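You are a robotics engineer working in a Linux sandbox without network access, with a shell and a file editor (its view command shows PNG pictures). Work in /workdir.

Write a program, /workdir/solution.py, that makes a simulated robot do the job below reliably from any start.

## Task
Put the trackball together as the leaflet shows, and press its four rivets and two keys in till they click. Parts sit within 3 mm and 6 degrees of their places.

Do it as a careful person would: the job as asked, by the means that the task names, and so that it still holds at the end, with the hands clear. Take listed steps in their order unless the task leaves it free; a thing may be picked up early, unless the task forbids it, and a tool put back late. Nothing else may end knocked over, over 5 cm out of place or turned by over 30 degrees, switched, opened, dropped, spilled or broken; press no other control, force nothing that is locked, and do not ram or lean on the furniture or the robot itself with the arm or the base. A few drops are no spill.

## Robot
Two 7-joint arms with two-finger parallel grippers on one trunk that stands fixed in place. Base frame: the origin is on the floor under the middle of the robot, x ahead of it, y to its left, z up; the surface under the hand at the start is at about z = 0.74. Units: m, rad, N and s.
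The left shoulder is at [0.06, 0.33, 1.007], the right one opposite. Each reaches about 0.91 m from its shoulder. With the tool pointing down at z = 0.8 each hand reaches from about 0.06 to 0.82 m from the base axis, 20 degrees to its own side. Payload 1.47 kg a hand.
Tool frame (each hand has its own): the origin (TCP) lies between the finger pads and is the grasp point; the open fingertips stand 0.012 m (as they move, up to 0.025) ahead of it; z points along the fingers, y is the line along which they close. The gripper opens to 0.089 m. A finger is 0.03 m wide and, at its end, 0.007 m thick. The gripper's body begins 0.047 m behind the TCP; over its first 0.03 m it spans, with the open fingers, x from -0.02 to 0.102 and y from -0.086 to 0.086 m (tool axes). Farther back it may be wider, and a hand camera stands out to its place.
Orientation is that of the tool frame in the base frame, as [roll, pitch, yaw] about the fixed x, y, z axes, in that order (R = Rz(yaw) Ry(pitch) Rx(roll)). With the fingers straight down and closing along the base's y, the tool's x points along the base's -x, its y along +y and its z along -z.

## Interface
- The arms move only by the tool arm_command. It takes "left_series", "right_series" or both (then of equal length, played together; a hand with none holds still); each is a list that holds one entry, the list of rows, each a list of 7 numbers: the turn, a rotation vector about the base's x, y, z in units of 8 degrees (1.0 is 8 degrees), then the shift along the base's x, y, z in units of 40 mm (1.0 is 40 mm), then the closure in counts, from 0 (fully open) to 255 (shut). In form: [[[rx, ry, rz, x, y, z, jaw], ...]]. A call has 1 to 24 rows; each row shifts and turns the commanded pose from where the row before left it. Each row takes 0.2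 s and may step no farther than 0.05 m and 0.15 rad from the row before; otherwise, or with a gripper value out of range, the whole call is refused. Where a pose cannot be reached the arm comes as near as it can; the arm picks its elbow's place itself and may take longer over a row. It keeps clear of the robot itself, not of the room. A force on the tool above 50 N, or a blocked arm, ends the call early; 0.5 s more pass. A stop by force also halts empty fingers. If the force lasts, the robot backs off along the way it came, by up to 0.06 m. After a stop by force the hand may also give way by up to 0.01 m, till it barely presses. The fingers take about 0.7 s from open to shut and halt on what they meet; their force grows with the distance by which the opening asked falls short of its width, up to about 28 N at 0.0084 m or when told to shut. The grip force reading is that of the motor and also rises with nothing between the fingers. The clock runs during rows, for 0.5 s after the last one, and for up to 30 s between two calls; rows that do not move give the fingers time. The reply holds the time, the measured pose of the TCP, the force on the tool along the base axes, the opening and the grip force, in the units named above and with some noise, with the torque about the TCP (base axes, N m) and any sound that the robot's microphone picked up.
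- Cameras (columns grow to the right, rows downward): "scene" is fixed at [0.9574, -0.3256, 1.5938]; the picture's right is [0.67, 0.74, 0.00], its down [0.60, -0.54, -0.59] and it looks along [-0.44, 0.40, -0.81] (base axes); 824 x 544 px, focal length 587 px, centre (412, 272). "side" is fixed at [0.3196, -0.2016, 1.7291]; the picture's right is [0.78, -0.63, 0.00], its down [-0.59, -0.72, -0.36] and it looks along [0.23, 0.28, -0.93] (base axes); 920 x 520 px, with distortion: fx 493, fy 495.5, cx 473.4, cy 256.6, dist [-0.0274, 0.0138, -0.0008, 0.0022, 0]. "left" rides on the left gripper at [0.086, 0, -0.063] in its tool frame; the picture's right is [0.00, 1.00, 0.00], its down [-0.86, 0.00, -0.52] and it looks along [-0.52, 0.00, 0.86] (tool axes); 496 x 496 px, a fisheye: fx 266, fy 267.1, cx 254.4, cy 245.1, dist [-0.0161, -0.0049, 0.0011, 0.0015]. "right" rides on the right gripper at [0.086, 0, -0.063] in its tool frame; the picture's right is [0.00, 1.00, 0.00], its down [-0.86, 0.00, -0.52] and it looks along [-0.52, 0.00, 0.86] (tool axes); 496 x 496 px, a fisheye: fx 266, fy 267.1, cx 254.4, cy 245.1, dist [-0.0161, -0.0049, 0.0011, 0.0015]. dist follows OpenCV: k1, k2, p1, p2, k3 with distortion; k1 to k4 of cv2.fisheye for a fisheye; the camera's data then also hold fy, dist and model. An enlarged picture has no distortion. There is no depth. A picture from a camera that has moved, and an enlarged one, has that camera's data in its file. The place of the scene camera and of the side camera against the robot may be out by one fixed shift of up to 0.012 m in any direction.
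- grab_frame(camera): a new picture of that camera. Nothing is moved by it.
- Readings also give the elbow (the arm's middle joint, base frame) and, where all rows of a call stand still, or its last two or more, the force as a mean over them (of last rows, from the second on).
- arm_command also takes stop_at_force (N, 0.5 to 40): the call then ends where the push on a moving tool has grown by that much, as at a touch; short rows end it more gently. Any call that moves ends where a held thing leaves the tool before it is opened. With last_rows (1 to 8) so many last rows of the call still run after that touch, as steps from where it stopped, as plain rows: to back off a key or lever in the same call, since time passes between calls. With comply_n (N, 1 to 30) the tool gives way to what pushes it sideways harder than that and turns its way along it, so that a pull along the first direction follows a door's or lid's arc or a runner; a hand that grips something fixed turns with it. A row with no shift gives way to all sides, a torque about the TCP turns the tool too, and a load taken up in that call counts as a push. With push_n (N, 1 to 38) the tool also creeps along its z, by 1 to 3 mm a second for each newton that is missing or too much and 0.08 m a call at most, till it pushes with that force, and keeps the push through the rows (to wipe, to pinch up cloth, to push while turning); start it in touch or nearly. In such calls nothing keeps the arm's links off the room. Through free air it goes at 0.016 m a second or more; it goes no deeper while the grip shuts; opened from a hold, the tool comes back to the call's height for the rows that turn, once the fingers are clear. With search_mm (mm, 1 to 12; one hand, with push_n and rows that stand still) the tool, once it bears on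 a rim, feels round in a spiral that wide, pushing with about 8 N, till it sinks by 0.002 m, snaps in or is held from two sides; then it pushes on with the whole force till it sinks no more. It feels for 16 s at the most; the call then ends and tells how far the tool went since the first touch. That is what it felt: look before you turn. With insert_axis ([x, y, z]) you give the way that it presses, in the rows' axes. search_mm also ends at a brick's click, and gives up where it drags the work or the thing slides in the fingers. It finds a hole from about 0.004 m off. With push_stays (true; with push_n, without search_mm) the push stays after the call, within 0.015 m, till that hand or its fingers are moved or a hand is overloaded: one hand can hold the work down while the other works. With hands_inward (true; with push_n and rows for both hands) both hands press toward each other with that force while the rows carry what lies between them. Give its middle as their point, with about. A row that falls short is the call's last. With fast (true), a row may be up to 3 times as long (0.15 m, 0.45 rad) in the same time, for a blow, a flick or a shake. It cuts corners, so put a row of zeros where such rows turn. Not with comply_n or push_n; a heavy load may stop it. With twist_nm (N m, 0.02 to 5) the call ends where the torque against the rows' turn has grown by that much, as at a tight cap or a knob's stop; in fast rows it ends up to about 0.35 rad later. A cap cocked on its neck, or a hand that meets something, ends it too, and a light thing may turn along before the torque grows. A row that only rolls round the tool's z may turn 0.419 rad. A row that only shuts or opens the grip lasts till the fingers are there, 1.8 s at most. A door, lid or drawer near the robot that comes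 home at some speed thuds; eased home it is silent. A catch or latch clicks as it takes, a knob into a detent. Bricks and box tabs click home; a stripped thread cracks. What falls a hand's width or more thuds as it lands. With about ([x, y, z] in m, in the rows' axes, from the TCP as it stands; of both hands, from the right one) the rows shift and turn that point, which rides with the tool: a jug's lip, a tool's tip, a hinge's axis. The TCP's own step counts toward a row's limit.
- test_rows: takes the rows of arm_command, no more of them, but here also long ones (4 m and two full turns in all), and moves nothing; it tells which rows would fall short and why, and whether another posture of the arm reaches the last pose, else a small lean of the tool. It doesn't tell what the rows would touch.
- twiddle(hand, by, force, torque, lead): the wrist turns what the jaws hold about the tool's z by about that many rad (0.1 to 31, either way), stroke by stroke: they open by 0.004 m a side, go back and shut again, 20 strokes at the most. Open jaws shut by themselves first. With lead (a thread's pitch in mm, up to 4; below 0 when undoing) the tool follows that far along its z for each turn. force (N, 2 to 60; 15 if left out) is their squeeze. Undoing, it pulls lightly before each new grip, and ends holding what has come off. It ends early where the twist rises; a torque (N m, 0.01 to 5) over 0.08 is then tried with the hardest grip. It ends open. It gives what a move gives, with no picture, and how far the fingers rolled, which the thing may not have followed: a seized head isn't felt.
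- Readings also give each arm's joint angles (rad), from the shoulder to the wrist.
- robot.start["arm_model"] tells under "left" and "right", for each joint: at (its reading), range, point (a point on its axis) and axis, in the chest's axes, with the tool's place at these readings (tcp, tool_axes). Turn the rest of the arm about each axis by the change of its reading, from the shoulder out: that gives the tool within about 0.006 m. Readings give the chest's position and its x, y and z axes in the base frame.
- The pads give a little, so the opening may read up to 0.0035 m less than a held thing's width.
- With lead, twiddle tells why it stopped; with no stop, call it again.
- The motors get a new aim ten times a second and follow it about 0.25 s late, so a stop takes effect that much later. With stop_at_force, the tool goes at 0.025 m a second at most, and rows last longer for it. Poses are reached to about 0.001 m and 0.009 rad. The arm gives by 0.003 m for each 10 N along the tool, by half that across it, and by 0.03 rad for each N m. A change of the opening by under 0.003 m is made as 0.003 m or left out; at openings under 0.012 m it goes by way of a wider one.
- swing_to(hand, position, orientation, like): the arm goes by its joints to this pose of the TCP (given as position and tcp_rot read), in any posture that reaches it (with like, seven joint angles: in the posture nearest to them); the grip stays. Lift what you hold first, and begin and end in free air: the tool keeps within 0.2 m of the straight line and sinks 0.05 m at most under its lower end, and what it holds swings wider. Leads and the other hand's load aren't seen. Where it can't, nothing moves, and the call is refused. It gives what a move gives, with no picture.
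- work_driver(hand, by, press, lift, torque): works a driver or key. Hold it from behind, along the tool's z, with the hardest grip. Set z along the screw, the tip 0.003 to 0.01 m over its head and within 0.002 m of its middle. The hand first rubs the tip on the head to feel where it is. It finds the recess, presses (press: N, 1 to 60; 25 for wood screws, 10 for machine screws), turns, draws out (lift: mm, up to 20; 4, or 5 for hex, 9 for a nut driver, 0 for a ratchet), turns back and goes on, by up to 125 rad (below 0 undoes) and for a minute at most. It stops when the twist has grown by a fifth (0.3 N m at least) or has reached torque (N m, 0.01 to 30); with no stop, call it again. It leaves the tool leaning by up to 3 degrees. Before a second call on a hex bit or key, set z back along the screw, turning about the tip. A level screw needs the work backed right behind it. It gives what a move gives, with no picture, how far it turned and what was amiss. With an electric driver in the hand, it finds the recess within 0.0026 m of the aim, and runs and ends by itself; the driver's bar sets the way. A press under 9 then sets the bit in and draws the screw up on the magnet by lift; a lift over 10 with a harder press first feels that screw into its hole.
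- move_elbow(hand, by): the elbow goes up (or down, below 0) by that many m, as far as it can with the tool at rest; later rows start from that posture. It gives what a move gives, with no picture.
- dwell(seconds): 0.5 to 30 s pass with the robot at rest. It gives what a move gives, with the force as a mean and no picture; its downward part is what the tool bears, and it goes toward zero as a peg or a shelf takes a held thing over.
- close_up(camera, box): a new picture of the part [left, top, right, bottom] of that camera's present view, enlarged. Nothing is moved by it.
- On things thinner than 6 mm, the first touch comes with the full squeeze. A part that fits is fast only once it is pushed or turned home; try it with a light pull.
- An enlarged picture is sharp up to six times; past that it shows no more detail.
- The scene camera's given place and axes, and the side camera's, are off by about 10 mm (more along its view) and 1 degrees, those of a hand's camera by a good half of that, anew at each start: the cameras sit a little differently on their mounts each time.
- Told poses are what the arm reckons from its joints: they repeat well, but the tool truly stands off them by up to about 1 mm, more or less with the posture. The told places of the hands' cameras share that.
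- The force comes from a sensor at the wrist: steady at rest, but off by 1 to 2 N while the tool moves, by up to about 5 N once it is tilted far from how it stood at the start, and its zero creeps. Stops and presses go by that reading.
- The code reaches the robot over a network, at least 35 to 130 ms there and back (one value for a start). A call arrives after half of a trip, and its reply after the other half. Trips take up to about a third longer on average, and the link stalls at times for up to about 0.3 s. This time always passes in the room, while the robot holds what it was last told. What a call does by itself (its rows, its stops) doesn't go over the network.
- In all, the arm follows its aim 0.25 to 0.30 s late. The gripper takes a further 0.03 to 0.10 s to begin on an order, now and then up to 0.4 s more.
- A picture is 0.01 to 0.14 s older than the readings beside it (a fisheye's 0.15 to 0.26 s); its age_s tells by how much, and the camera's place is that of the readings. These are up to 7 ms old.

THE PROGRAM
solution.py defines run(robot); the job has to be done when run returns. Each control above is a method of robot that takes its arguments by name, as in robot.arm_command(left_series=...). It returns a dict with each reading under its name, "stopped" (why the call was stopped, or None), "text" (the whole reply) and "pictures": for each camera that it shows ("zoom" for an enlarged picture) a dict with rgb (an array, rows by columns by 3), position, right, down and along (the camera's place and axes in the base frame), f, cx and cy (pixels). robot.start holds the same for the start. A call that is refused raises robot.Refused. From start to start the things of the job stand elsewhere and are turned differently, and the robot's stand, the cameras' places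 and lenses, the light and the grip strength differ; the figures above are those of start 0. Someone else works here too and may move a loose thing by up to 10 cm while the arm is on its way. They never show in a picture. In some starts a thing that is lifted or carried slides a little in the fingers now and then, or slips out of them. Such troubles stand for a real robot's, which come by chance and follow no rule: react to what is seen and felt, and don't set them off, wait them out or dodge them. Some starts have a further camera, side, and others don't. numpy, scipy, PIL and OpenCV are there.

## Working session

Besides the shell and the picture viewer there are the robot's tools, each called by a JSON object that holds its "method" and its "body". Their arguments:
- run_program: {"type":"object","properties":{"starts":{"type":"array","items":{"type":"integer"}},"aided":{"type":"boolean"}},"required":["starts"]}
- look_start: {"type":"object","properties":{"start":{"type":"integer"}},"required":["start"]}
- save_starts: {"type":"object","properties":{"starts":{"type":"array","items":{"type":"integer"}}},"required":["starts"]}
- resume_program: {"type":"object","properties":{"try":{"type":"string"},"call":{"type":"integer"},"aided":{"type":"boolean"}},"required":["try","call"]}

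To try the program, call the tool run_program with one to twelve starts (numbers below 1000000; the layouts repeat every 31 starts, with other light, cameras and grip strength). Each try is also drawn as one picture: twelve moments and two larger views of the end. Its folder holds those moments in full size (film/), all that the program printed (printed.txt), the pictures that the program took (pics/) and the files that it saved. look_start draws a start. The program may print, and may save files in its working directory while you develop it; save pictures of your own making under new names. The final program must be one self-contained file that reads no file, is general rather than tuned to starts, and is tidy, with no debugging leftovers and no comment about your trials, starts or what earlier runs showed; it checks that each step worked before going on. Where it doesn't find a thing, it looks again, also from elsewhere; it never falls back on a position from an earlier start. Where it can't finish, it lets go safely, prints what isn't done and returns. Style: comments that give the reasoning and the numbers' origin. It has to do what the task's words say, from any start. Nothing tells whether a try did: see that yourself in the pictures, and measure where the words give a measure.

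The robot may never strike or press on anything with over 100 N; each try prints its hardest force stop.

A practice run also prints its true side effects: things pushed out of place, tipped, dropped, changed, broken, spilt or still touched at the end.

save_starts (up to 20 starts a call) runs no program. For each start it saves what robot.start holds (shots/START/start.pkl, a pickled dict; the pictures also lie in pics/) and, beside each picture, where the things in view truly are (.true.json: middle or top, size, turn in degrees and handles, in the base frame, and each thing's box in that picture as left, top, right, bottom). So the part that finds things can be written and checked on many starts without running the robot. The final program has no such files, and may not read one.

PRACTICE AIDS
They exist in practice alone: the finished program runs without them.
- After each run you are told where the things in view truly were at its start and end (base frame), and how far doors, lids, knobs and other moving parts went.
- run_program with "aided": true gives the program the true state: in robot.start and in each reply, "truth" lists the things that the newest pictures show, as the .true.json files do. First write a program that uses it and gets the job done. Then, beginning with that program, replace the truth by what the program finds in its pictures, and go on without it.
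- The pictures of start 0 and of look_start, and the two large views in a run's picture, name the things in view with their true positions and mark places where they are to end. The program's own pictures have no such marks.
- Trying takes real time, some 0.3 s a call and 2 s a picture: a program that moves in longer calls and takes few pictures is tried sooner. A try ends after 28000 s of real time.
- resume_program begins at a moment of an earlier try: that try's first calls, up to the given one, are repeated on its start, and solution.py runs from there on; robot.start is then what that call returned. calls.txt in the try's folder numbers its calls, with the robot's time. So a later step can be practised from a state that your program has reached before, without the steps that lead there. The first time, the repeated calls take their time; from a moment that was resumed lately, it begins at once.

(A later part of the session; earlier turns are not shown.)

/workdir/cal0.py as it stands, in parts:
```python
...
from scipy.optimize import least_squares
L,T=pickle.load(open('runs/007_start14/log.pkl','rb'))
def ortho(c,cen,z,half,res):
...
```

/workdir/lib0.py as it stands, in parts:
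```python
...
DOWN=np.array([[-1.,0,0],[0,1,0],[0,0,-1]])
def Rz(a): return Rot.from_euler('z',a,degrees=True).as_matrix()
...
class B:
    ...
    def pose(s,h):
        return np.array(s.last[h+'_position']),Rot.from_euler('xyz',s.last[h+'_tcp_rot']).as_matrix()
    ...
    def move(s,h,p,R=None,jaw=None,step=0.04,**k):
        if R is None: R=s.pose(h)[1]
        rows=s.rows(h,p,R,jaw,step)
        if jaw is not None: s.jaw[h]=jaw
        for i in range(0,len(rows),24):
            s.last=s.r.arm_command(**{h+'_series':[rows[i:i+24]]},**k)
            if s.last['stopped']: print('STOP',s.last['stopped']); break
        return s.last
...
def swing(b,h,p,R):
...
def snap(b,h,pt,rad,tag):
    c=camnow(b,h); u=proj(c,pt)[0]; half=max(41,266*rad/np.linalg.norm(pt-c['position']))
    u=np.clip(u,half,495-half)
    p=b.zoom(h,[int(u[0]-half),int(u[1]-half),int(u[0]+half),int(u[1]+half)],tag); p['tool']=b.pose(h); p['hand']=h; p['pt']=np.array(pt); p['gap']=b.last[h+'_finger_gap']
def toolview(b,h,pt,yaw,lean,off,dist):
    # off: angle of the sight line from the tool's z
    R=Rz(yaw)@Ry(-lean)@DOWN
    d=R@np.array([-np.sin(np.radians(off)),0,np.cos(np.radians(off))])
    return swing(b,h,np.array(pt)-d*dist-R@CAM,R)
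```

View /workdir/v/m0.png

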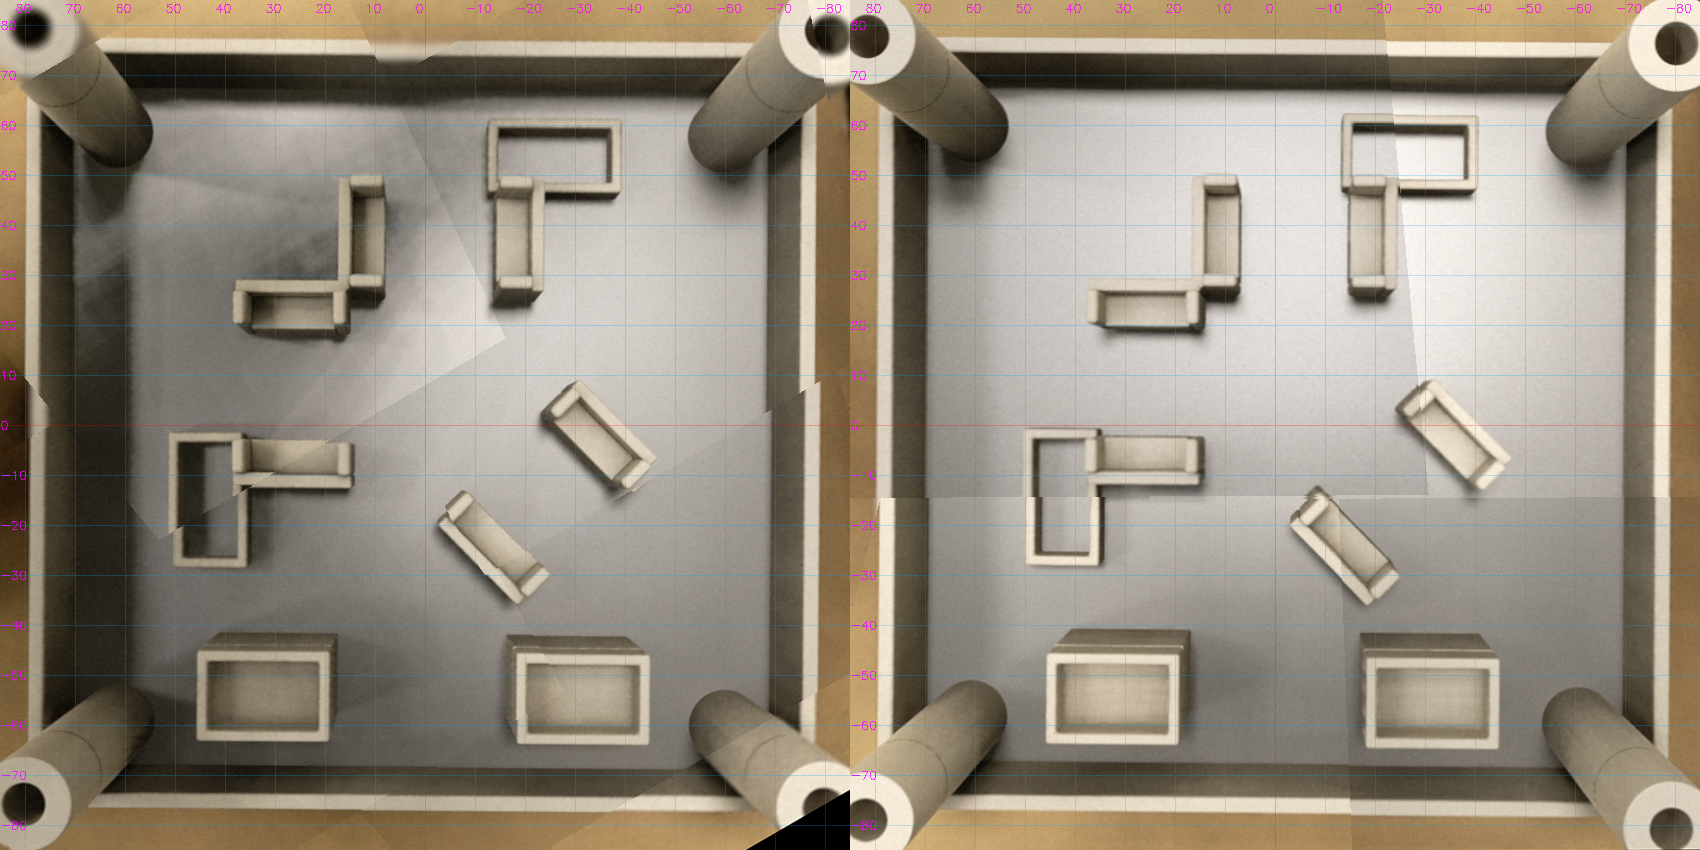

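View /workdir/v/m1.png

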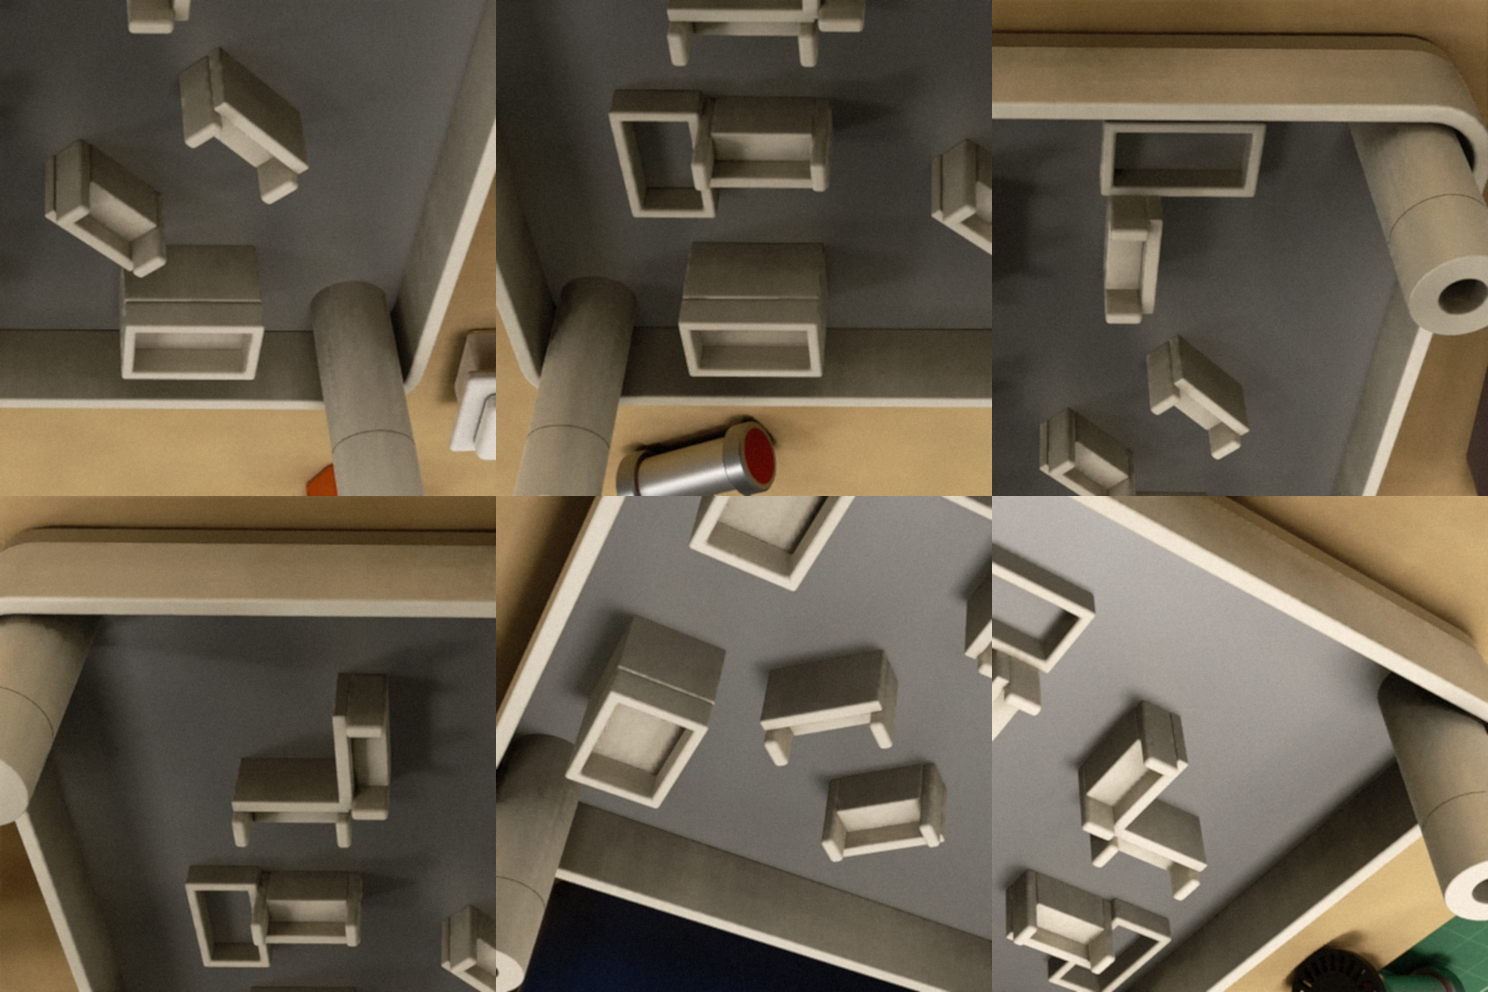

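```bash
cd /workdir; python3 - <<'E'
from cal0 import *
np.set_printoptions(precision=4,suppress=True,linewidth=150)
for b in (0,15,20,30):
    for i in range(b,b+5):
        c=L[i][1]; print(i,c['position'],c['along'],c['f'],c['cx'],c['cy'],c['age_s'],c['tool'][0])
    for i,j in ((1,2),(1,3),(2,4),(3,4),(0,1),(0,4)):
        a,c=L[b+i][1],L[b+j][1]
        s=a['f']/c['f']; M=np.array([[s,0,a['cx']-s*c['cx']+.5*s-.5],[0,s,a['cy']-s*c['cy']+.5*s-.5]])
        w=cv2.warpAffine(c['rgb'],M,(496,496),flags=cv2.INTER_AREA); m=cv2.erode((w.sum(2)>0).astype('u1'),np.ones((9,9)))
        try:
            cc,W=cv2.findTransformECC(w.mean(2).astype('f4')[np.ix_(m.any(1),m.any(0))],a['rgb'].mean(2).astype('f4')[np.ix_(m.any(1),m.any(0))],np.eye(2,3,dtype='f4'),cv2.MOTION_TRANSLATION)
            print('   ',i,j,round(cc,3),W[:,2],'mrad',W[:,2]/a['f']*1000)
        except Exception as e: print('fail')
E
```

```text
0 [0.5609 0.0852 0.956 ] [ 0.4478  0.2563 -0.8567] 250.5 248.8 430.3 0.231 [0.6358 0.1278 0.8919]
1 [0.5609 0.0853 0.9561] [ 0.4485  0.2563 -0.8563] 532.1 309.3 759.1 0.224 [0.6358 0.1278 0.8919]
2 [0.561  0.0855 0.9561] [ 0.4488  0.2564 -0.8561] 625.3 18.9 697.2 0.24 [0.6358 0.1278 0.8919]
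3 [0.5611 0.0856 0.956 ] [ 0.449   0.2563 -0.856 ] 766.2 497.3 638.4 0.233 [0.6358 0.1278 0.8919]
4 [0.5611 0.0856 0.956 ] [ 0.4492  0.2563 -0.8559] 987.3 176.5 518.3 0.25 [0.6358 0.1278 0.8919]
    1 2 0.987 [-0.3142 -0.3706] mrad [-0.5905 -0.6965]
    1 3 0.992 [-2.3596 -3.2353] mrad [-4.4344 -6.0802]
    2 4 0.996 [-2.6762 -2.919 ] mrad [-4.2798 -4.6681]
    3 4 0.998 [-0.6328 -0.5622] mrad [-0.8258 -0.7338]
    0 1 0.988 [0.4038 1.9738] mrad [1.6121 7.8794]
    0 4 0.986 [-1.0915 -0.7632] mrad [-4.3574 -3.0466]
15 [0.5796 0.0907 0.9553] [-0.5175 -0.0011 -0.8556] 248.1 248.8 428.1 0.235 [0.4937 0.0902 0.8915]
16 [0.5796 0.0906 0.9553] [-0.5177 -0.0006 -0.8555] 888.1 56.0 569.4 0.252 [0.4937 0.0902 0.8915]
17 [0.5796 0.0907 0.9552] [-0.5178 -0.0003 -0.8555] 887.3 441.0 569.3 0.235 [0.4937 0.0902 0.8915]
18 [0.5796 0.0907 0.9552] [-0.5178  0.     -0.8555] 515.6 88.0 733.8 0.228 [0.4937 0.0902 0.8915]
19 [0.5796 0.0906 0.9553] [-0.5178  0.0002 -0.8555] 510.1 409.3 733.5 0.221 [0.4937 0.0902 0.8915]
    1 2 0.997 [-1.1696  1.2006] mrad [-1.3169  1.3518]
    1 3 0.996 [-0.7039  4.5921] mrad [-0.7926  5.1707]
    2 4 0.995 [4.2013 3.8084] mrad [4.7349 4.2921]
    3 4 0.998 [1.7462 1.2089] mrad [3.3868 2.3447]
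    0 1 0.988 [-1.0706 -0.063 ] mrad [-4.3152 -0.2541]
    0 4 0.989 [0.8843 4.036 ] mrad [ 3.5645 16.2675]
20 [0.7426 0.0903 0.932 ] [-0.7206  0.001  -0.6933] 490.0 251.3 250.5 0.223 [0.6434 0.0897 0.8931]
21 [0.7426 0.0904 0.9319] [-0.7206  0.0011 -0.6933] 1407.3 56.4 116.4 0.239 [0.6434 0.0897 0.8931]
22 [0.7426 0.0905 0.932 ] [-0.7204  0.0011 -0.6935] 1405.3 449.1 116.3 0.223 [0.6434 0.0897 0.8931]
23 [0.7427 0.0905 0.9322] [-0.7201  0.0011 -0.6938] 1117.7 58.1 389.2 0.239 [0.6434 0.0897 0.8931]
24 [0.7427 0.0906 0.9324] [-0.7199  0.0011 -0.694 ] 1113.9 449.9 389.1 0.222 [0.6434 0.0897 0.8931]
    1 2 0.995 [2.2766 0.3235] mrad [1.6177 0.2299]
    1 3 0.995 [ 1.5575 -0.5975] mrad [ 1.1067 -0.4246]
    2 4 0.991 [-2.6183 -2.0167] mrad [-1.8632 -1.4351]
    3 4 0.996 [-2.013  -1.2855] mrad [-1.801  -1.1502]
    0 1 0.989 [0.6871 0.3219] mrad [1.4023 0.6569]
    0 4 0.994 [ 0.8184 -0.0998] mrad [ 1.6702 -0.2036]
30 [0.4832 0.24   0.9326] [ 0.3607 -0.6229 -0.6942] 487.4 250.0 249.2 0.23 [0.5332 0.1535 0.8931]
31 [0.4832 0.2399 0.9326] [ 0.3601 -0.623  -0.6945] 1309.5 517.3 200.3 0.223 [0.5332 0.1535 0.8931]
32 [0.4833 0.24   0.9326] [ 0.3597 -0.623  -0.6947] 1066.3 323.2 436.0 0.25 [0.5332 0.1535 0.8931]
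33 [0.4833 0.24   0.9326] [ 0.3595 -0.623  -0.6947] 1462.9 180.3 67.3 0.233 [0.5332 0.1535 0.8931]
34 [0.4834 0.24   0.9326] [ 0.3593 -0.6231 -0.6948] 1209.6 -12.2 300.6 0.226 [0.5332 0.1535 0.8931]
    1 2 0.998 [-1.0885 -0.9095] mrad [-0.8312 -0.6945]
    1 3 0.998 [-0.8186  0.1997] mrad [-0.6251  0.1525]
    2 4 0.998 [0.9437 2.1562] mrad [0.8851 2.0221]
    3 4 0.996 [0.1489 1.3822] mrad [0.1018 0.9448]
    0 1 0.99 [-0.7589 -0.3728] mrad [-1.557  -0.7649]
    0 4 0.996 [-0.8177  0.1936] mrad [-1.6777  0.3972]
```

```bash
cd /workdir; cat > solution.py <<'E'
import sys; sys.path.insert(0,'/workdir')
from lib0 import *
def run(robot):
    b=B(robot); T=robot.start['truth']
    H=np.array([t['centre'] for t in T if 'housing' in t['name']][0]); H[2]=0.765
    C=np.array([t['centre'] for t in T if 'cover' in t['name']][0])
    def wait(t=1.0): b.last=robot.dwell(seconds=t)
    swing(b,'right',np.array([0.3,-0.35,1.05]),Rz(60)@DOWN)
    for yaw,lean,off,dist in ((30,20,20,0.19),(100,10,31,0.24),(180,-20,20,0.19),(180,15,31,0.24),(250,5,31,0.22),(300,15,31,0.24)):
        if toolview(b,'left',H,yaw,lean,off,dist):
            wait(1.5)
            snap(b,'left',H,0.105,'housing')
            for dx in (-0.035,0.035):
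                for dy in (-0.035,0.035): snap(b,'left',H+[dx,dy,0],0.045,'housing')
    p,R=b.pose('left')
    b.move('left',p+[0,0.08,0.04],Rz(-15)@R)
    for k in range(4): snap(b,'left',H,0.04,'settle')
    for k in range(3):
        wait(0.5); snap(b,'left',H,0.04,'settle')
    swing(b,'left',np.array([0.3,0.35,1.05]),Rz(60)@DOWN)
    for yaw,lean,off,dist in ((330,20,20,0.22),(260,10,31,0.26),(180,-20,20,0.22),(100,10,31,0.26),(60,15,31,0.26)):
        if toolview(b,'right',C,yaw,lean,off,dist):
            wait(1.5); snap(b,'right',C,0.105,'cover'); snap(b,'right',C+[-0.1,-0.02,-0.01],0.09,'rack')
            snap(b,'right',H,0.105,'housingR')
    pickle.dump((b.log,T),open('log.pkl','wb'))
E
```

```text
(no output)
```

{"method": "run_program", "body": {"starts": [14], "aided": true}}

```text
start 14: the program ran to its end; ended at 63 s after 80 calls; force stops 0; side effects: none; picture: runs/008_start14/film.png
truly, at the start (base frame, m): encoder roller middle [0.699, 0.076, 0.755], turned -179.0 degrees; encoder roller middle [0.7, 0.206, 0.756], turned 19.0 degrees; idler roller middle [0.443, 0.142, 0.758], turned -64.0 degrees; optical sensor middle [0.681, 0.326, 0.766], turned -29.0 degrees; optical sensor middle [0.397, 0.126, 0.766], turned -47.0 degrees; click switch middle [0.379, 0.282, 0.746], turned -89.0 degrees; click switch middle [0.426, 0.012, 0.76], turned 66.0 degrees; yellow ball middle [0.566, 0.216, 0.779], turned -179.0 degrees; trackball cover middle [0.605, -0.079, 0.766], turned -173.0 degrees; push rivet middle [0.466, -0.117, 0.757], turned 103.0 degrees; push rivet middle [0.452, -0.262, 0.745], turned 127.0 degrees; push rivet middle [0.453, -0.215, 0.757], turned -87.0 degrees; push rivet middle [0.443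, -0.043, 0.757], turned -50.0 degrees; click key middle [0.481, -0.018, 0.76], turned -86.0 degrees; click key middle [0.436, -0.167, 0.76], turned 15.0 degrees; trackball housing middle [0.57, 0.09, 0.777], turned -90.0 degrees
truly, at the end (base frame, m): encoder roller middle [0.699, 0.076, 0.755], turned -179.0 degrees; encoder roller middle [0.7, 0.206, 0.756], turned 19.0 degrees; idler roller middle [0.443, 0.142, 0.758], turned -64.0 degrees; optical sensor middle [0.681, 0.326, 0.766], turned -29.0 degrees; optical sensor middle [0.397, 0.126, 0.766], turned -47.0 degrees; click switch middle [0.379, 0.282, 0.746], turned -89.0 degrees; click switch middle [0.426, 0.012, 0.76], turned 66.0 degrees; yellow ball middle [0.566, 0.216, 0.779], turned -179.0 degrees; trackball cover middle [0.605, -0.079, 0.766], turned -173.0 degrees; push rivet middle [0.466, -0.117, 0.757], turned 103.0 degrees; push rivet middle [0.452, -0.262, 0.745], turned 127.0 degrees; push rivet middle [0.453, -0.215, 0.757], turned -87.0 degrees; push rivet middle [0.443, -0.043, 0.757], turned -50.0 degrees; click key middle [0.481, -0.018, 0.76], turned -86.0 degrees; click key middle [0.436, -0.167, 0.76], turned 15.0 degrees; trackball housing middle [0.57, 0.09, 0.777], turned -90.0 degrees
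swing [-0.01 -0.84 -0.05  2.47 -0.04  1.5   2.06] [0.007, -0.838, -0.059, 2.473, -0.044, 1.504, 2.063] [ 0.0002 -0.0003  0.0002] 5.9 None 6.92
swing [ 1.48  0.47 -1.    2.03  0.13  0.68 -2.14] [1.426, 0.436, -0.934, 2.026, 0.063, 0.681, -2.096] [ 0.0007 -0.0003  0.    ] 8.1 None 3.69
swing [ 1.19  0.82 -0.94  1.36  0.5   1.36 -1.14] [1.148, 0.789, -0.873, 1.358, 0.442, 1.346, -1.101] [ 0.0005 -0.0001  0.0001] 12.3 None 2.08
swing [ 1.88  0.57 -1.36  2.28  0.74  0.53  0.04] [1.88, 0.541, -1.344, 2.295, 0.702, 0.504, 0.066] [-0.0003  0.0006  0.    ] 16.7 None 2.54
swing [ 0.67  1.05 -0.81  0.8   0.71  1.74  0.12] [0.663, 1.037, -0.764, 0.812, 0.677, 1.73, 0.129] [-0.0002 -0.0005 -0.0003] 21.5 None 3.39
swing [ 1.24  0.71 -1.14  1.73  0.78  1.21  1.09] [1.215, 0.684, -1.105, 1.733, 0.752, 1.194, 1.105] [ 0.0001  0.0002 -0.0002] 25.7 None 2.83
swing [ 1.62  0.52 -1.44  2.16  0.93  0.93  1.76] [1.62, 0.511, -1.433, 2.155, 0.918, 0.934, 1.765] [-0.0001 -0.0003 -0.    ] 29.8 None 2.25
swing [ 1.47  1.47 -2.51  2.37  0.74  2.08  3.  ] [1.473, 1.464, -2.513, 2.368, 0.731, 2.073, 3.014] [-0.0008 -0.0001  0.0004] 39.2 None 3.94
swing [ 0.46  0.32  0.13  1.87 -0.48  0.85 -1.73] [0.435, 0.323, 0.162, 1.873, -0.49, 0.848, -1.724] [-0.0003 -0.     -0.0005] 44.3 None 5.69
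swing [ 0.49  0.81  0.17  1.   -0.25  1.47 -0.75] [0.49, 0.819, 0.155, 0.986, -0.236, 1.477, -0.752] [ 0.0002 -0.0001  0.0001] 48.5 None 2.68
swing [ 0.49  0.16  0.03  2.16 -0.34  0.54  0.78] [0.543, 0.161, -0.03, 2.161, -0.33, 0.538, 0.773] [-0.0003 -0.0001  0.0006] 53.2 None 2.85
swing [ 0.33  0.42 -0.1   1.64  0.24  1.08  1.52] [0.321, 0.424, -0.091, 1.641, 0.241, 1.08, 1.522] [ 0.0002 -0.0002  0.0003] 57.0 None 1.82
swing [ 0.36  0.15 -0.09  2.1   0.29  0.73  2.17] [0.433, 0.145, -0.155, 2.107, 0.311, 0.719, 2.162] [-0.0006  0.      0.0002] 60.8 None 1.8
```

```bash
cd /workdir; sed -i 's/007_start14/008_start14/' cal0.py; python3 - <<'E'
from cal0 import *
np.set_printoptions(precision=4,suppress=True,linewidth=150)
print([(i,t) for i,(t,c) in enumerate(L) if t!='housing'])
def cmp(a,c):
        s=a['f']/c['f']; M=np.array([[s,0,a['cx']-s*c['cx']+.5*s-.5],[0,s,a['cy']-s*c['cy']+.5*s-.5]])
        w=cv2.warpAffine(c['rgb'],M,(496,496),flags=cv2.INTER_AREA); m=cv2.erode((w.sum(2)>0).astype('u1'),np.ones((9,9)))
        try:
            cc,W=cv2.findTransformECC(w.mean(2).astype('f4')[np.ix_(m.any(1),m.any(0))],a['rgb'].mean(2).astype('f4')[np.ix_(m.any(1),m.any(0))],np.eye(2,3,dtype='f4'),cv2.MOTION_TRANSLATION)
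            print('   ',round(cc,3),W[:,2],'mrad',W[:,2]/a['f']*1000,c['position'],c['along'],c['f'])
        except Exception as e: print('fail')
for b in (0,10):
    for i,j in ((1,2),(1,3),(2,4),(3,4),(0,1),(0,4)): cmp(L[b+i][1],L[b+j][1])
S=[c for t,c in L if t=='settle']
for c in S: cmp(S[-1],c)
E
```

```text
[(30, 'settle'), (31, 'settle'), (32, 'settle'), (33, 'settle'), (34, 'settle'), (35, 'settle'), (36, 'settle'), (37, 'cover'), (38, 'rack'), (39, 'housingR'), (40, 'cover'), (41, 'rack'), (42, 'housingR'), (43, 'cover'), (44, 'rack'), (45, 'housingR'), (46, 'cover'), (47, 'rack'), (48, 'housingR'), (49, 'cover'), (50, 'rack'), (51, 'housingR')]
    0.999 [-0.0051 -0.1733] mrad [-0.0077 -0.2605] [0.464  0.0292 0.9116] [ 0.675   0.3866 -0.6284] 858.4
    0.999 [0.0556 0.0499] mrad [0.0837 0.075 ] [0.464  0.0292 0.9116] [ 0.6751  0.3866 -0.6284] 984.4
    0.998 [0.0449 0.2701] mrad [0.0524 0.3147] [0.464  0.0292 0.9116] [ 0.6751  0.3866 -0.6284] 1186.7
    0.999 [ 0.0294 -0.0841] mrad [ 0.0298 -0.0855] [0.464  0.0292 0.9116] [ 0.6751  0.3866 -0.6284] 1186.7
    0.997 [0.1244 0.1211] mrad [0.4101 0.3991] [0.464  0.0292 0.9116] [ 0.675   0.3866 -0.6284] 665.2
    0.994 [0.0514 0.0565] mrad [0.1693 0.1862] [0.464  0.0292 0.9116] [ 0.6751  0.3866 -0.6284] 1186.7
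    0.994 [-0.2694 -0.0282] mrad [-0.2666 -0.0279] [0.5693 0.0908 0.9558] [-0.1901 -0.001  -0.9818] 1010.3
    0.999 [ 0.1223 -0.0027] mrad [ 0.1211 -0.0026] [0.5693 0.0908 0.9558] [-0.1901 -0.001  -0.9818] 832.6
    0.98 [0.2472 0.4967] mrad [0.2447 0.4916] [0.5693 0.0908 0.9557] [-0.1902 -0.001  -0.9818] 825.1
    0.996 [0.2283 0.0844] mrad [0.2742 0.1014] [0.5693 0.0908 0.9557] [-0.1902 -0.001  -0.9818] 825.1
    0.991 [-0.      0.0066] mrad [-0.0001  0.0216] [0.5693 0.0908 0.9558] [-0.1901 -0.001  -0.9818] 1010.3
    0.995 [0.1717 0.2412] mrad [0.5661 0.7952] [0.5693 0.0908 0.9557] [-0.1902 -0.001  -0.9818] 825.1
    0.993 [ 3.6241 -0.7179] mrad [ 2.3141 -0.4584] [0.5069 0.3304 0.9716] [ 0.1876 -0.7008 -0.6882] 1571.0
    0.987 [ 0.5853 -0.8264] mrad [ 0.3737 -0.5277] [0.5069 0.3307 0.9716] [ 0.1881 -0.7007 -0.6882] 1571.0
    0.994 [-2.5996  2.1955] mrad [-1.6599  1.4019] [0.5069 0.3307 0.9716] [ 0.1882 -0.7005 -0.6884] 1571.0
    0.994 [-3.3652  4.0351] mrad [-2.1488  2.5765] [0.5069 0.3307 0.9716] [ 0.1883 -0.7003 -0.6885] 1571.0
    0.999 [ 0.0909 -0.1394] mrad [ 0.058 -0.089] [0.5069 0.3302 0.9716] [ 0.1883 -0.6997 -0.6891] 1566.1
    0.999 [-0.0171  0.0236] mrad [-0.0109  0.0151] [0.5069 0.3302 0.9716] [ 0.1883 -0.6998 -0.6891] 1566.1
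    1.0 [-0.  0.] mrad [-0.  0.] [0.5069 0.3302 0.9716] [ 0.1883 -0.6998 -0.6891] 1566.1
```

```bash
cd /workdir; mkdir -p src
cat > src/a_geom.py <<'E'
import itertools

import cv2
import numpy as np
from scipy.spatial.transform import Rotation

# ----------------------------------------------------------------------------------------------
# Poses and solids. Lengths are millimetres and angles degrees, except at the robot's interface.
# ----------------------------------------------------------------------------------------------

X, Y, Z = np.eye(3)
inv, norm = np.linalg.inv, np.linalg.norm


def pose(p=(0, 0, 0), R=np.eye(3)):
    T = np.eye(4)
    T[:3, :3], T[:3, 3] = R, p
    return T


def shift(x=0.0, y=0.0, z=0.0):
    return pose((x, y, z))


def turn(axis, degrees):
    return pose(R=cv2.Rodrigues(np.radians(degrees) * np.asarray(axis, float))[0])


def apply(T, points):
    """Points (..., 3) carried by one pose, or by a stack of poses (the stack's axis comes first)."""
    return points @ np.swapaxes(T[..., :3, :3], -1, -2) + (T[:3, 3] if T.ndim == 2 else T[..., None, :3, 3])


def nudge(T, step):
    """T shifted by step[:3] and turned about its own origin by step[3:] (rad), in the outer axes."""
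    return pose(T[:3, 3] + step[:3], cv2.Rodrigues(np.array(step[3:], float))[0] @ T[:3, :3])


def gap_between(A, B):
    """The step that nudge() needs to bring A to B."""
    return np.r_[B[:3, 3] - A[:3, 3], Rotation.from_matrix(B[:3, :3] @ A[:3, :3].T).as_rotvec()]


def unit(v):
    return v / np.maximum(norm(v, axis=-1, keepdims=True), 1e-9)


def angle(a, b):
    return np.degrees(np.arccos(np.clip((unit(a) * unit(b)).sum(-1), -1, 1)))


class Prism:
    """A box whose upright edges are rounded by r; with r at half its width it is a cylinder.
    `edges` names the edges worth looking for: t(op), b(ottom), s(ides). A hole is cut out of the
    prism before it, and only its top rim is looked for."""

    def __init__(self, T, half, r, colour, edges, hole=False):
        self.T, self.half, self.r = T, np.array(half, float), r
        self.colour, self.edges, self.hole = colour, edges, hole
        self.round = r >= max(half[:2]) - 1e-6

    def moved(self, T):
        return Prism(T @ self.T, self.half, self.r, self.colour, self.edges, self.hole)

    def rim(self, step):
        """Points round the cross-section, and the outward normals there."""
        points, normals = [], []
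        core = self.half[:2] - self.r
        for k in range(4):
            n, t = turn(Z, 90 * k)[:2, :2].T
            length = abs(t @ core)
            count = max(int(round(2 * length / step)), 2) if length > 0.5 else 0
            for s in (np.arange(count) + 0.5) / max(count, 1) * 2 - 1:
                points.append(n * (abs(n @ core) + self.r) + t * length * s)
                normals.append(n)
            count = max(int(round(1.57 * self.r / step)), 3) if self.r > 0 else 0
            for a in (np.arange(count) + 0.5) / max(count, 1) * np.pi / 2:
                normals.append(n * np.cos(a) + t * np.sin(a))
                points.append((n + t) * core + self.r * normals[-1])
        return np.pad(points, ((0, 0), (0, 1))), np.pad(normals, ((0, 0), (0, 1)))

    def distance(self, points):
        q = np.abs((points - self.T[:3, 3]) @ self.T[:3, :3]) - self.half
        a, b = q[..., 0] + self.r, q[..., 1] + self.r
        flat = np.hypot(np.maximum(a, 0), np.maximum(b, 0)) + np.minimum(np.maximum(a, b), 0) - self.r
        up = q[..., 2]
        return np.hypot(np.maximum(flat, 0), np.maximum(up, 0)) + np.minimum(np.maximum(flat, up), 0)


def box(x, y, z, colour=None, edges="tbs", r=0.0, hole=False, at=np.eye(4)):
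    """A prism over the ranges x, y, z; a single number stands for the range from minus to plus it."""
    low, high = np.array([(-v, v) if np.isscalar(v) else sorted(v) for v in (x, y, z)], float).T
    return Prism(at @ pose((low + high) / 2), (high - low) / 2, r, colour, "t" if hole and edges else edges, hole)


def rod(r, z, colour=None, edges="tbs", hole=False, at=np.eye(4)):
    return box(r, r, z, colour, edges, r, hole, at)
E
cat > src/b_solid.py <<'E'


class Solid:
    """Prisms that make up one thing, with sample points on its edges (every `step` mm) and faces."""

    def __init__(self, prisms, step=2.0):
        self.prisms, self.step = prisms, step
        self.bodies = []
        for prism in prisms:
            if prism.hole:
                self.bodies[-1][1].append(prism)
            else:
                self.bodies.append((prism, []))
        self.frames = np.array([b.T for b, _ in self.bodies])
        self.halves = np.array([b.half for b, _ in self.bodies])
        self.rounds = np.array([b.round for b, _ in self.bodies])
        self.colours = np.array([COLOURS.index(b.colour) for b, _ in self.bodies])
        self.radius = (norm(self.frames[:, :3, 3], axis=1) + norm(self.halves, axis=1)).max()
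        self.sample_edges()
        self.sample_faces()

    def distance(self, points):
        result = np.full(points.shape[:-1], np.inf)
        for body, holes in self.bodies:
            d = body.distance(points)
            for hole in holes:
                d = np.maximum(d, -hole.distance(points))
            result = np.minimum(result, d)
        return result

    def sample_edges(self):
        """Each edge point has the normals of the two faces that meet there, and its body's number."""
        rows, self.barrels = [np.zeros((0, 10))], []
        for k, (body, holes) in enumerate(self.bodies):
            for prism in [body] + holes:
                rim, out = prism.rim(self.step)
                count = max(int(round(2 * prism.half[2] / self.step)), 1)
                heights = ((np.arange(count) + 0.5) / count * 2 - 1)[:, None] * prism.half[2] * Z
                found = [(rim + up * prism.half[2], -out if prism.hole else out, up)
                         for name, up in (("t", Z), ("b", -Z)) if name in prism.edges]
                if "s" in prism.edges and prism.r == 0:
                    found += [(heights + prism.half * (a, b, 0), a * X, b * Y) for a in (-1, 1) for b in (-1, 1)]
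                elif "s" in prism.edges:
                    self.barrels.append((k, heights))
                for p, n1, n2 in found:
                    R, zero = prism.T[:3, :3].T, np.zeros_like(p)
                    rows.append(np.c_[apply(prism.T, p), (zero + n1) @ R, (zero + n2) @ R, zero[:, 0] + k])
        self.edge = np.vstack(rows)

    def sample_faces(self):
        rows = []
        for k, (body, _) in enumerate(self.bodies):
            cells = [((np.arange(n) + 0.5) / n * 2 - 1) * h
                     for h, n in zip(body.half, np.maximum(np.round(1.4 * body.half / self.step), 1))]
            rim, out = body.rim(1.4 * self.step)
            flat = np.array([(a, b, 0) for a in cells[0] for b in cells[1]])
            found = [(rim + h * Z, out) for h in cells[2]]
            found += [(flat + up * body.half[2], 0 * flat + up) for up in (Z, -Z)]
            for p, n in found:
                rows.append(np.c_[apply(body.T, p), n @ body.T[:3, :3].T, np.full(len(p), k)])
        rows = np.vstack(rows)
        keep = (self.distance(rows[:, :3] + 0.3 * rows[:, 3:6]) > 0.1) & (self.distance(rows[:, :3]) < 0.05)
        self.face = rows[keep]

    def blocks(self, eye, points, own=None, grow=0.0):
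        """Whether the lines of sight from the eye to the points pass through a body other than their own."""
        R = self.frames[:, :3, :3]
        start = np.einsum("ki,kij->kj", eye - self.frames[:, :3, 3], R)[:, None]
        ray = (points - eye) @ R + 1e-9
        half = self.halves[:, None] + grow
        a, b = (-half - start) / ray, (half - start) / ray
        enter, leave = np.minimum(a, b).max(2), np.maximum(a, b).min(2)
        if self.rounds.any():
            s, d, r = start[self.rounds, :, :2], ray[self.rounds, :, :2], half[self.rounds, :, 0]
            dd, sd = (d * d).sum(2), (s * d).sum(2)
            root = np.sqrt(np.maximum(sd * sd - dd * ((s * s).sum(2) - r * r), 0))
            enter[self.rounds] = np.maximum(enter[self.rounds], (-sd - root) / dd)
            leave[self.rounds] = np.minimum(leave[self.rounds], (-sd + root) / dd)
        hit = (enter < leave) & (leave > 0) & (enter < 1 - 0.05 / norm(points - eye, axis=1))
        if own is not None:
            hit[own, np.arange(len(points))] = False
        return hit.any(0)

    def outline(self, eye):
        """The edge points seen from the eye: place, direction across the edge (outward where the body
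        ends there), whether it does end there, and colour."""
        p, n1, n2, own = self.edge[:, :3], self.edge[:, 3:6], self.edge[:, 6:9], self.edge[:, 9]
        sight = unit(eye - p)
        c1, c2 = (n1 * sight).sum(1), (n2 * sight).sum(1)
        across = unit(np.cross(np.cross(n1, n2), sight))
        across *= np.sign((across * (n1 + n2)).sum(1) + 1e-9)[:, None]
        # A face seen edge-on would give two edges in one place; its far edge is left out.
        rows = [np.c_[p, across, np.minimum(c1, c2) < 0.06, own][np.maximum(c1, c2) > 0.06]]
        for k, heights in self.barrels:
            body = self.bodies[k][0]
            local = (eye - body.T[:3, 3]) @ body.T[:3, :3]
            far = np.hypot(local[0], local[1])
            if far > 1.5 * body.r:
                for a in np.arctan2(local[1], local[0]) + np.array([-1, 1]) * np.arccos(body.r / far):
                    n = np.array([np.cos(a), np.sin(a), 0])
                    p = heights + np.sign(n) * (body.half - body.r) + n * body.r
                    rows.append(np.c_[apply(body.T, p), np.tile(np.r_[body.T[:3, :3] @ n, 1, k], (len(p), 1))])
        rows = np.vstack(rows)
        own = rows[:, 7].astype(int)
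        seen = ~self.blocks(eye, rows[:, :3], own, -0.02)
        return rows[seen, :3], rows[seen, 3:6], rows[seen, 6] > 0, self.colours[own[seen]]

    def surface(self, eye):
        """The face points seen from the eye, with their colours and the share of the view that each takes."""
        p, n, own = self.face[:, :3], self.face[:, 3:6], self.face[:, 6].astype(int)
        facing = (n * unit(eye - p)).sum(1)
        p, own, facing = p[facing > 0.15], own[facing > 0.15], facing[facing > 0.15]
        seen = ~self.blocks(eye, p, own, -0.02)
        return p[seen], self.colours[own[seen]], facing[seen]
E
cat > dimfit.py <<'E'
# development: fit model dimensions and poses to zoomed pictures
import pickle,sys
from scipy.optimize import least_squares
COLOURS=[None,'black','white','steel','orange','green','yellow','blue','red','grey','tan']
exec(open('src/a_geom.py').read()); exec(open('src/b_solid.py').read())
np.set_printoptions(precision=2,suppress=True,linewidth=170)
class V:
    def __init__(s,c,x=np.zeros(6)):
        s.T=pose(c['position']*1000,Rotation.from_matrix(np.c_[c['right'],c['down'],c['along']]).as_matrix()); s.c=c
        s.Rt=c['tool'][1]; s.rgb=c['rgb']; s.log=np.log(c['rgb'].astype('f4')+12); s.T0=s.T; s.set(x)
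    def set(s,x): s.T=nudge(s.T0,np.r_[s.Rt@x[:3],s.Rt@x[3:]/200])
    def project(s,P,T=None):
        q=apply(inv(s.T if T is None else T),P); return q[...,:2]/q[...,2:]*s.c['f']+[s.c['cx']-.5,s.c['cy']-.5]
    def peaks(s,P,A,reach):
        u=s.project(P); t=s.project(P+.5*unit(np.cross(A,P-s.T[:3,3])))-u; a=s.project(P+.5*A)-u
        n=unit(np.c_[-t[:,1],t[:,0]]); k=(n*a).sum(1)*2; n*=np.sign(k)[:,None]; k=abs(k)
        st=max(.7/np.median(k),reach/14); S=np.arange(-16,17)*st
        im=cv2.GaussianBlur(s.log,(0,0),max(.7,.7*st*np.median(k)))
        pr=0
        for o in (-1,0,1):
            g=(u[:,None]+o*t[:,None]+S[None,:,None]*(n*k[:,None])[:,None]).astype('f4'); pr=pr+cv2.remap(im,g[...,0],g[...,1],cv2.INTER_LINEAR,borderMode=cv2.BORDER_REPLICATE)/3
        G=norm(pr[:,2:]-pr[:,:-2],axis=2); m=G[:,1:-1]; pk=(m>G[:,:-2])&(m>=G[:,2:])
        sub=np.clip(.5*(G[:,2:]-G[:,:-2])/np.maximum(2*m-G[:,2:]-G[:,:-2],1e-6),-.5,.5)
        ok=(u>3).all(1)&(u<492).all(1)
        return u,n/k[:,None],S[2:-2]+sub*st,pk*m**2/(m**2+.12**2)*ok[:,None]
def draw(v,sol,T,sz=496):
    im=(255*(v.rgb/255.)**.7).astype('u1'); P=apply(T,sol.outline(apply(inv(T),v.T[:3,3]))[0])
    for u in v.project(P): cv2.circle(im,tuple(np.round(u*16).astype(int)),14,(255,0,255),-1,cv2.LINE_AA,4)
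    return cv2.resize(im,(sz,sz),interpolation=cv2.INTER_AREA)
def sheet(ims,out,cols):
    while len(ims)%cols: ims.append(ims[0]*0)
    cv2.imwrite(out,np.vstack([np.hstack(ims[i:i+cols]) for i in range(0,len(ims),cols)])[...,::-1])
def joint(make,d,items,sched,free=True,step=1.5,prior=.05,fixed=()):
    """items: list of [T, views]; d: dict of dims. Edge points ride with their prism in scaled coordinates."""
    keys=[k for k in d if k not in fixed] if free else []; d=dict(d); d0=dict(d)
    for reach in sched:
        pr=make(d); sol=Solid(pr,step); alt=[make({**d,k:d[k]+.1}) for k in keys]; rows=[];SS=[];GG=[]
        for i,(T,views) in enumerate(items):
            for v in views:
                p,a,_,_=sol.outline(apply(inv(T),v.T[:3,3])); P=apply(T,p); u,n,S,G=v.peaks(P,a@T[:3,:3].T,reach)
                J=np.zeros((len(p),6*len(items)+len(keys)))
                for j in range(6): J[:,6*i+j]=((v.project(apply(nudge(T,np.eye(6)[j]*(.1 if j<3 else .1/sol.radius)),p))-u)*n).sum(1)/.1
                if keys:
                    def sc(q):
                        l=np.abs(apply(inv(q.T),p)); return np.abs(q.distance(p))+(np.minimum(np.abs(l[:,2]-q.half[2]),.3)*.01)+(0 if q.edges else 9)
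                    own=np.argmin([sc(q) for q in pr],0)
                    for j,al in enumerate(alt):
                        p2=p.copy()
                        for k in set(own): p2[own==k]=apply(al[k].T,apply(inv(pr[k].T),p[own==k])/pr[k].half*al[k].half)
                        J[:,6*len(items)+j]=((v.project(apply(T,p2))-u)*n).sum(1)/.1
                rows.append(J);SS.append(S);GG.append(G)
        J=np.vstack(rows);S=np.vstack(SS);G=np.vstack(GG); x=np.zeros(J.shape[1]); lam=np.r_[np.full(6*len(items),.02),np.full(len(keys),prior)]
        off=np.r_[np.zeros(6*len(items)),[d0[k]-d[k] for k in keys]]
        for sg in reach*np.array([.5,.5,.4,.4,.3,.3,.25,.25]):
            w=G*np.exp(-.5*((S-(J@x)[:,None])/sg)**2); t=(w*S).sum(1)/(w.sum(1)+1e-9); c=w.sum(1)/(w.sum(1)+.3)
            x=np.linalg.solve(J.T@(J*c[:,None])+np.diag(lam),J.T@(c*t)+np.r_[np.zeros(6*len(items)),lam[6*len(items):]]*off)
        for i,it in enumerate(items): it[0]=nudge(it[0],x[6*i:6*i+6]/[1,1,1,sol.radius,sol.radius,sol.radius])
        for j,k in enumerate(keys): d[k]+=x[6*len(items)+j]
    r=(t-J@x); print('rms',np.sqrt((c*r*r).sum()/c.sum()).round(3),'support',c.mean().round(2))
    return d
E
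cat > fith.py <<'E'
from dimfit import *
L,TR=pickle.load(open('runs/008_start14/log.pkl','rb'))
x=np.load('cal14.npy'); x=np.r_[x[:3]*1000,x[3:6]*200]
def housing(d):
    P=[]
    for s in (-1,1):
        P+=[box((s*d['ix'],s*73),62,(4,d['wall']),'white','t'),box(60,(s*d['iy'],s*75),(4,d['wall']),'white','t')]
        for t in (-1,1):
            at=shift(s*d['px'],t*d['py']); P+=[rod(d['pr'],(d['floor'],54),'white','ts',at=at),rod(d['hr'],(40,54),hole=True,at=at)]
        at=shift(d['swx'],s*d['swy']); P+=[box(d['swa']+d['t'],d['swb']+d['t'],(d['floor'],d['swz']),'white',at=at),box(d['swa'],d['swb'],(d['swf'],d['swz']),hole=True,at=at)]
    P.append(box(d['ix'],d['iy'],(0,d['floor']),'grey',''))
    for at in (shift(d['s1x'],d['s1y']),shift(d['s2x'],d['s2y'])@turn(Z,90)):
        P+=[box(d['sa']+d['t'],d['sb']+d['t'],(d['floor'],d['sz']),'white',at=at),box(d['sa'],d['sb'],(0,d['sz']),hole=True,at=at)]
    for at in (shift(d['r1x'],d['r1y'])@turn(Z,90),shift(d['r2x'],d['r2y']),shift(d['r3x'],d['r3y'])@turn(Z,d['r3a'])):
        for s in (-1,1):
            P.append(box((s*d['e0'],s*d['e1']),d['ew'],(d['floor'],d['ez']),'white',at=at))
            P.append(box((s*d['c0'],s*d['e0']),d['ci'],(d['floor'],d['pz']),'white','t',at=at))
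            for t in (-1,1): P.append(box((s*d['c0'],s*d['c1']),(t*d['ci'],t*d['co']),(d['floor'],d['cz']),'white',at=at))
    return P
d=dict(ix=70,iy=72,wall=20,px=61,py=63,pr=7.5,hr=3.3,floor=4.5,swx=-51,swy=30,swa=6.6,swb=10.6,t=2,swz=24,swf=18,s1x=55,s1y=-26.5,sa=5.6,sb=11.6,sz=10,s2x=-14.5,s2y=43,
 r1x=38,r1y=-2.5,r2x=9,r2y=26,r3x=-13.5,r3y=-24,r3a=-45,e0=17.5,e1=19.5,ew=11,ez=15,c0=11,c1=17.5,ci=8.5,co=11,cz=19,pz=11)
items=[[shift(569.9,89,752),[V(L[i][1],x) for i in range(b,b+5)]] for b in range(0,30,5)]
joint(housing,d,items,(4,3,2,1.5),False,2)
d=joint(housing,d,items,(2.5,2,2,1.5,1.5,1,1,.7,.7),True,2,fixed=('swf',))
print({k:round(float(v),2) for k,v in d.items()})
for T,_ in items: print(T[:3,3],Rotation.from_matrix(T[:3,:3]).as_rotvec(degrees=True))
sol=Solid(housing(d),1.2)
sheet([draw(items[i][1][j],sol,items[i][0]) for i,j in ((3,1),(3,2),(3,4),(5,1),(5,3),(2,0))],'v/m0.png',3)
pickle.dump((d,[it[0] for it in items]),open('hfit.pkl','wb'))
E
python3 fith.py
```

```text
rms 0.299 support 0.25
rms 0.132 support 0.26
{'ix': 69.92, 'iy': 71.91, 'wall': 23.71, 'px': 60.99, 'py': 62.96, 'pr': 7.56, 'hr': 3.3, 'floor': 7.31, 'swx': -51.01, 'swy': 29.99, 'swa': 6.59, 'swb': 10.58, 't': 1.9, 'swz': 25.75, 'swf': 18.0, 's1x': 54.94, 's1y': -26.96, 'sa': 5.58, 'sb': 11.55, 'sz': 12.7, 's2x': -14.98, 's2y': 42.96, 'r1x': 36.92, 'r1y': -4.01, 'r2x': 8.01, 'r2y': 25.01, 'r3x': -12.53, 'r3y': -24.46, 'r3a': -45.01, 'e0': 17.49, 'e1': 19.93, 'ew': 10.7, 'ez': 19.81, 'c0': 11.09, 'c1': 17.45, 'ci': 8.48, 'co': 10.66, 'cz': 22.63, 'pz': 15.7}
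[569.28  88.1  754.55] [ 0.14 -0.01 -0.31]
[570.73  87.86 754.86] [-0.09 -0.08 -0.4 ]
[568.41  87.84 751.64] [-1.52  1.98 -0.42]
[571.41  89.54 754.6 ] [-0.15 -0.34 -0.48]
[570.38  89.52 754.64] [-0.11 -0.36 -0.43]
[569.53  89.6  754.4 ] [ 0.   -0.31 -0.37]
```

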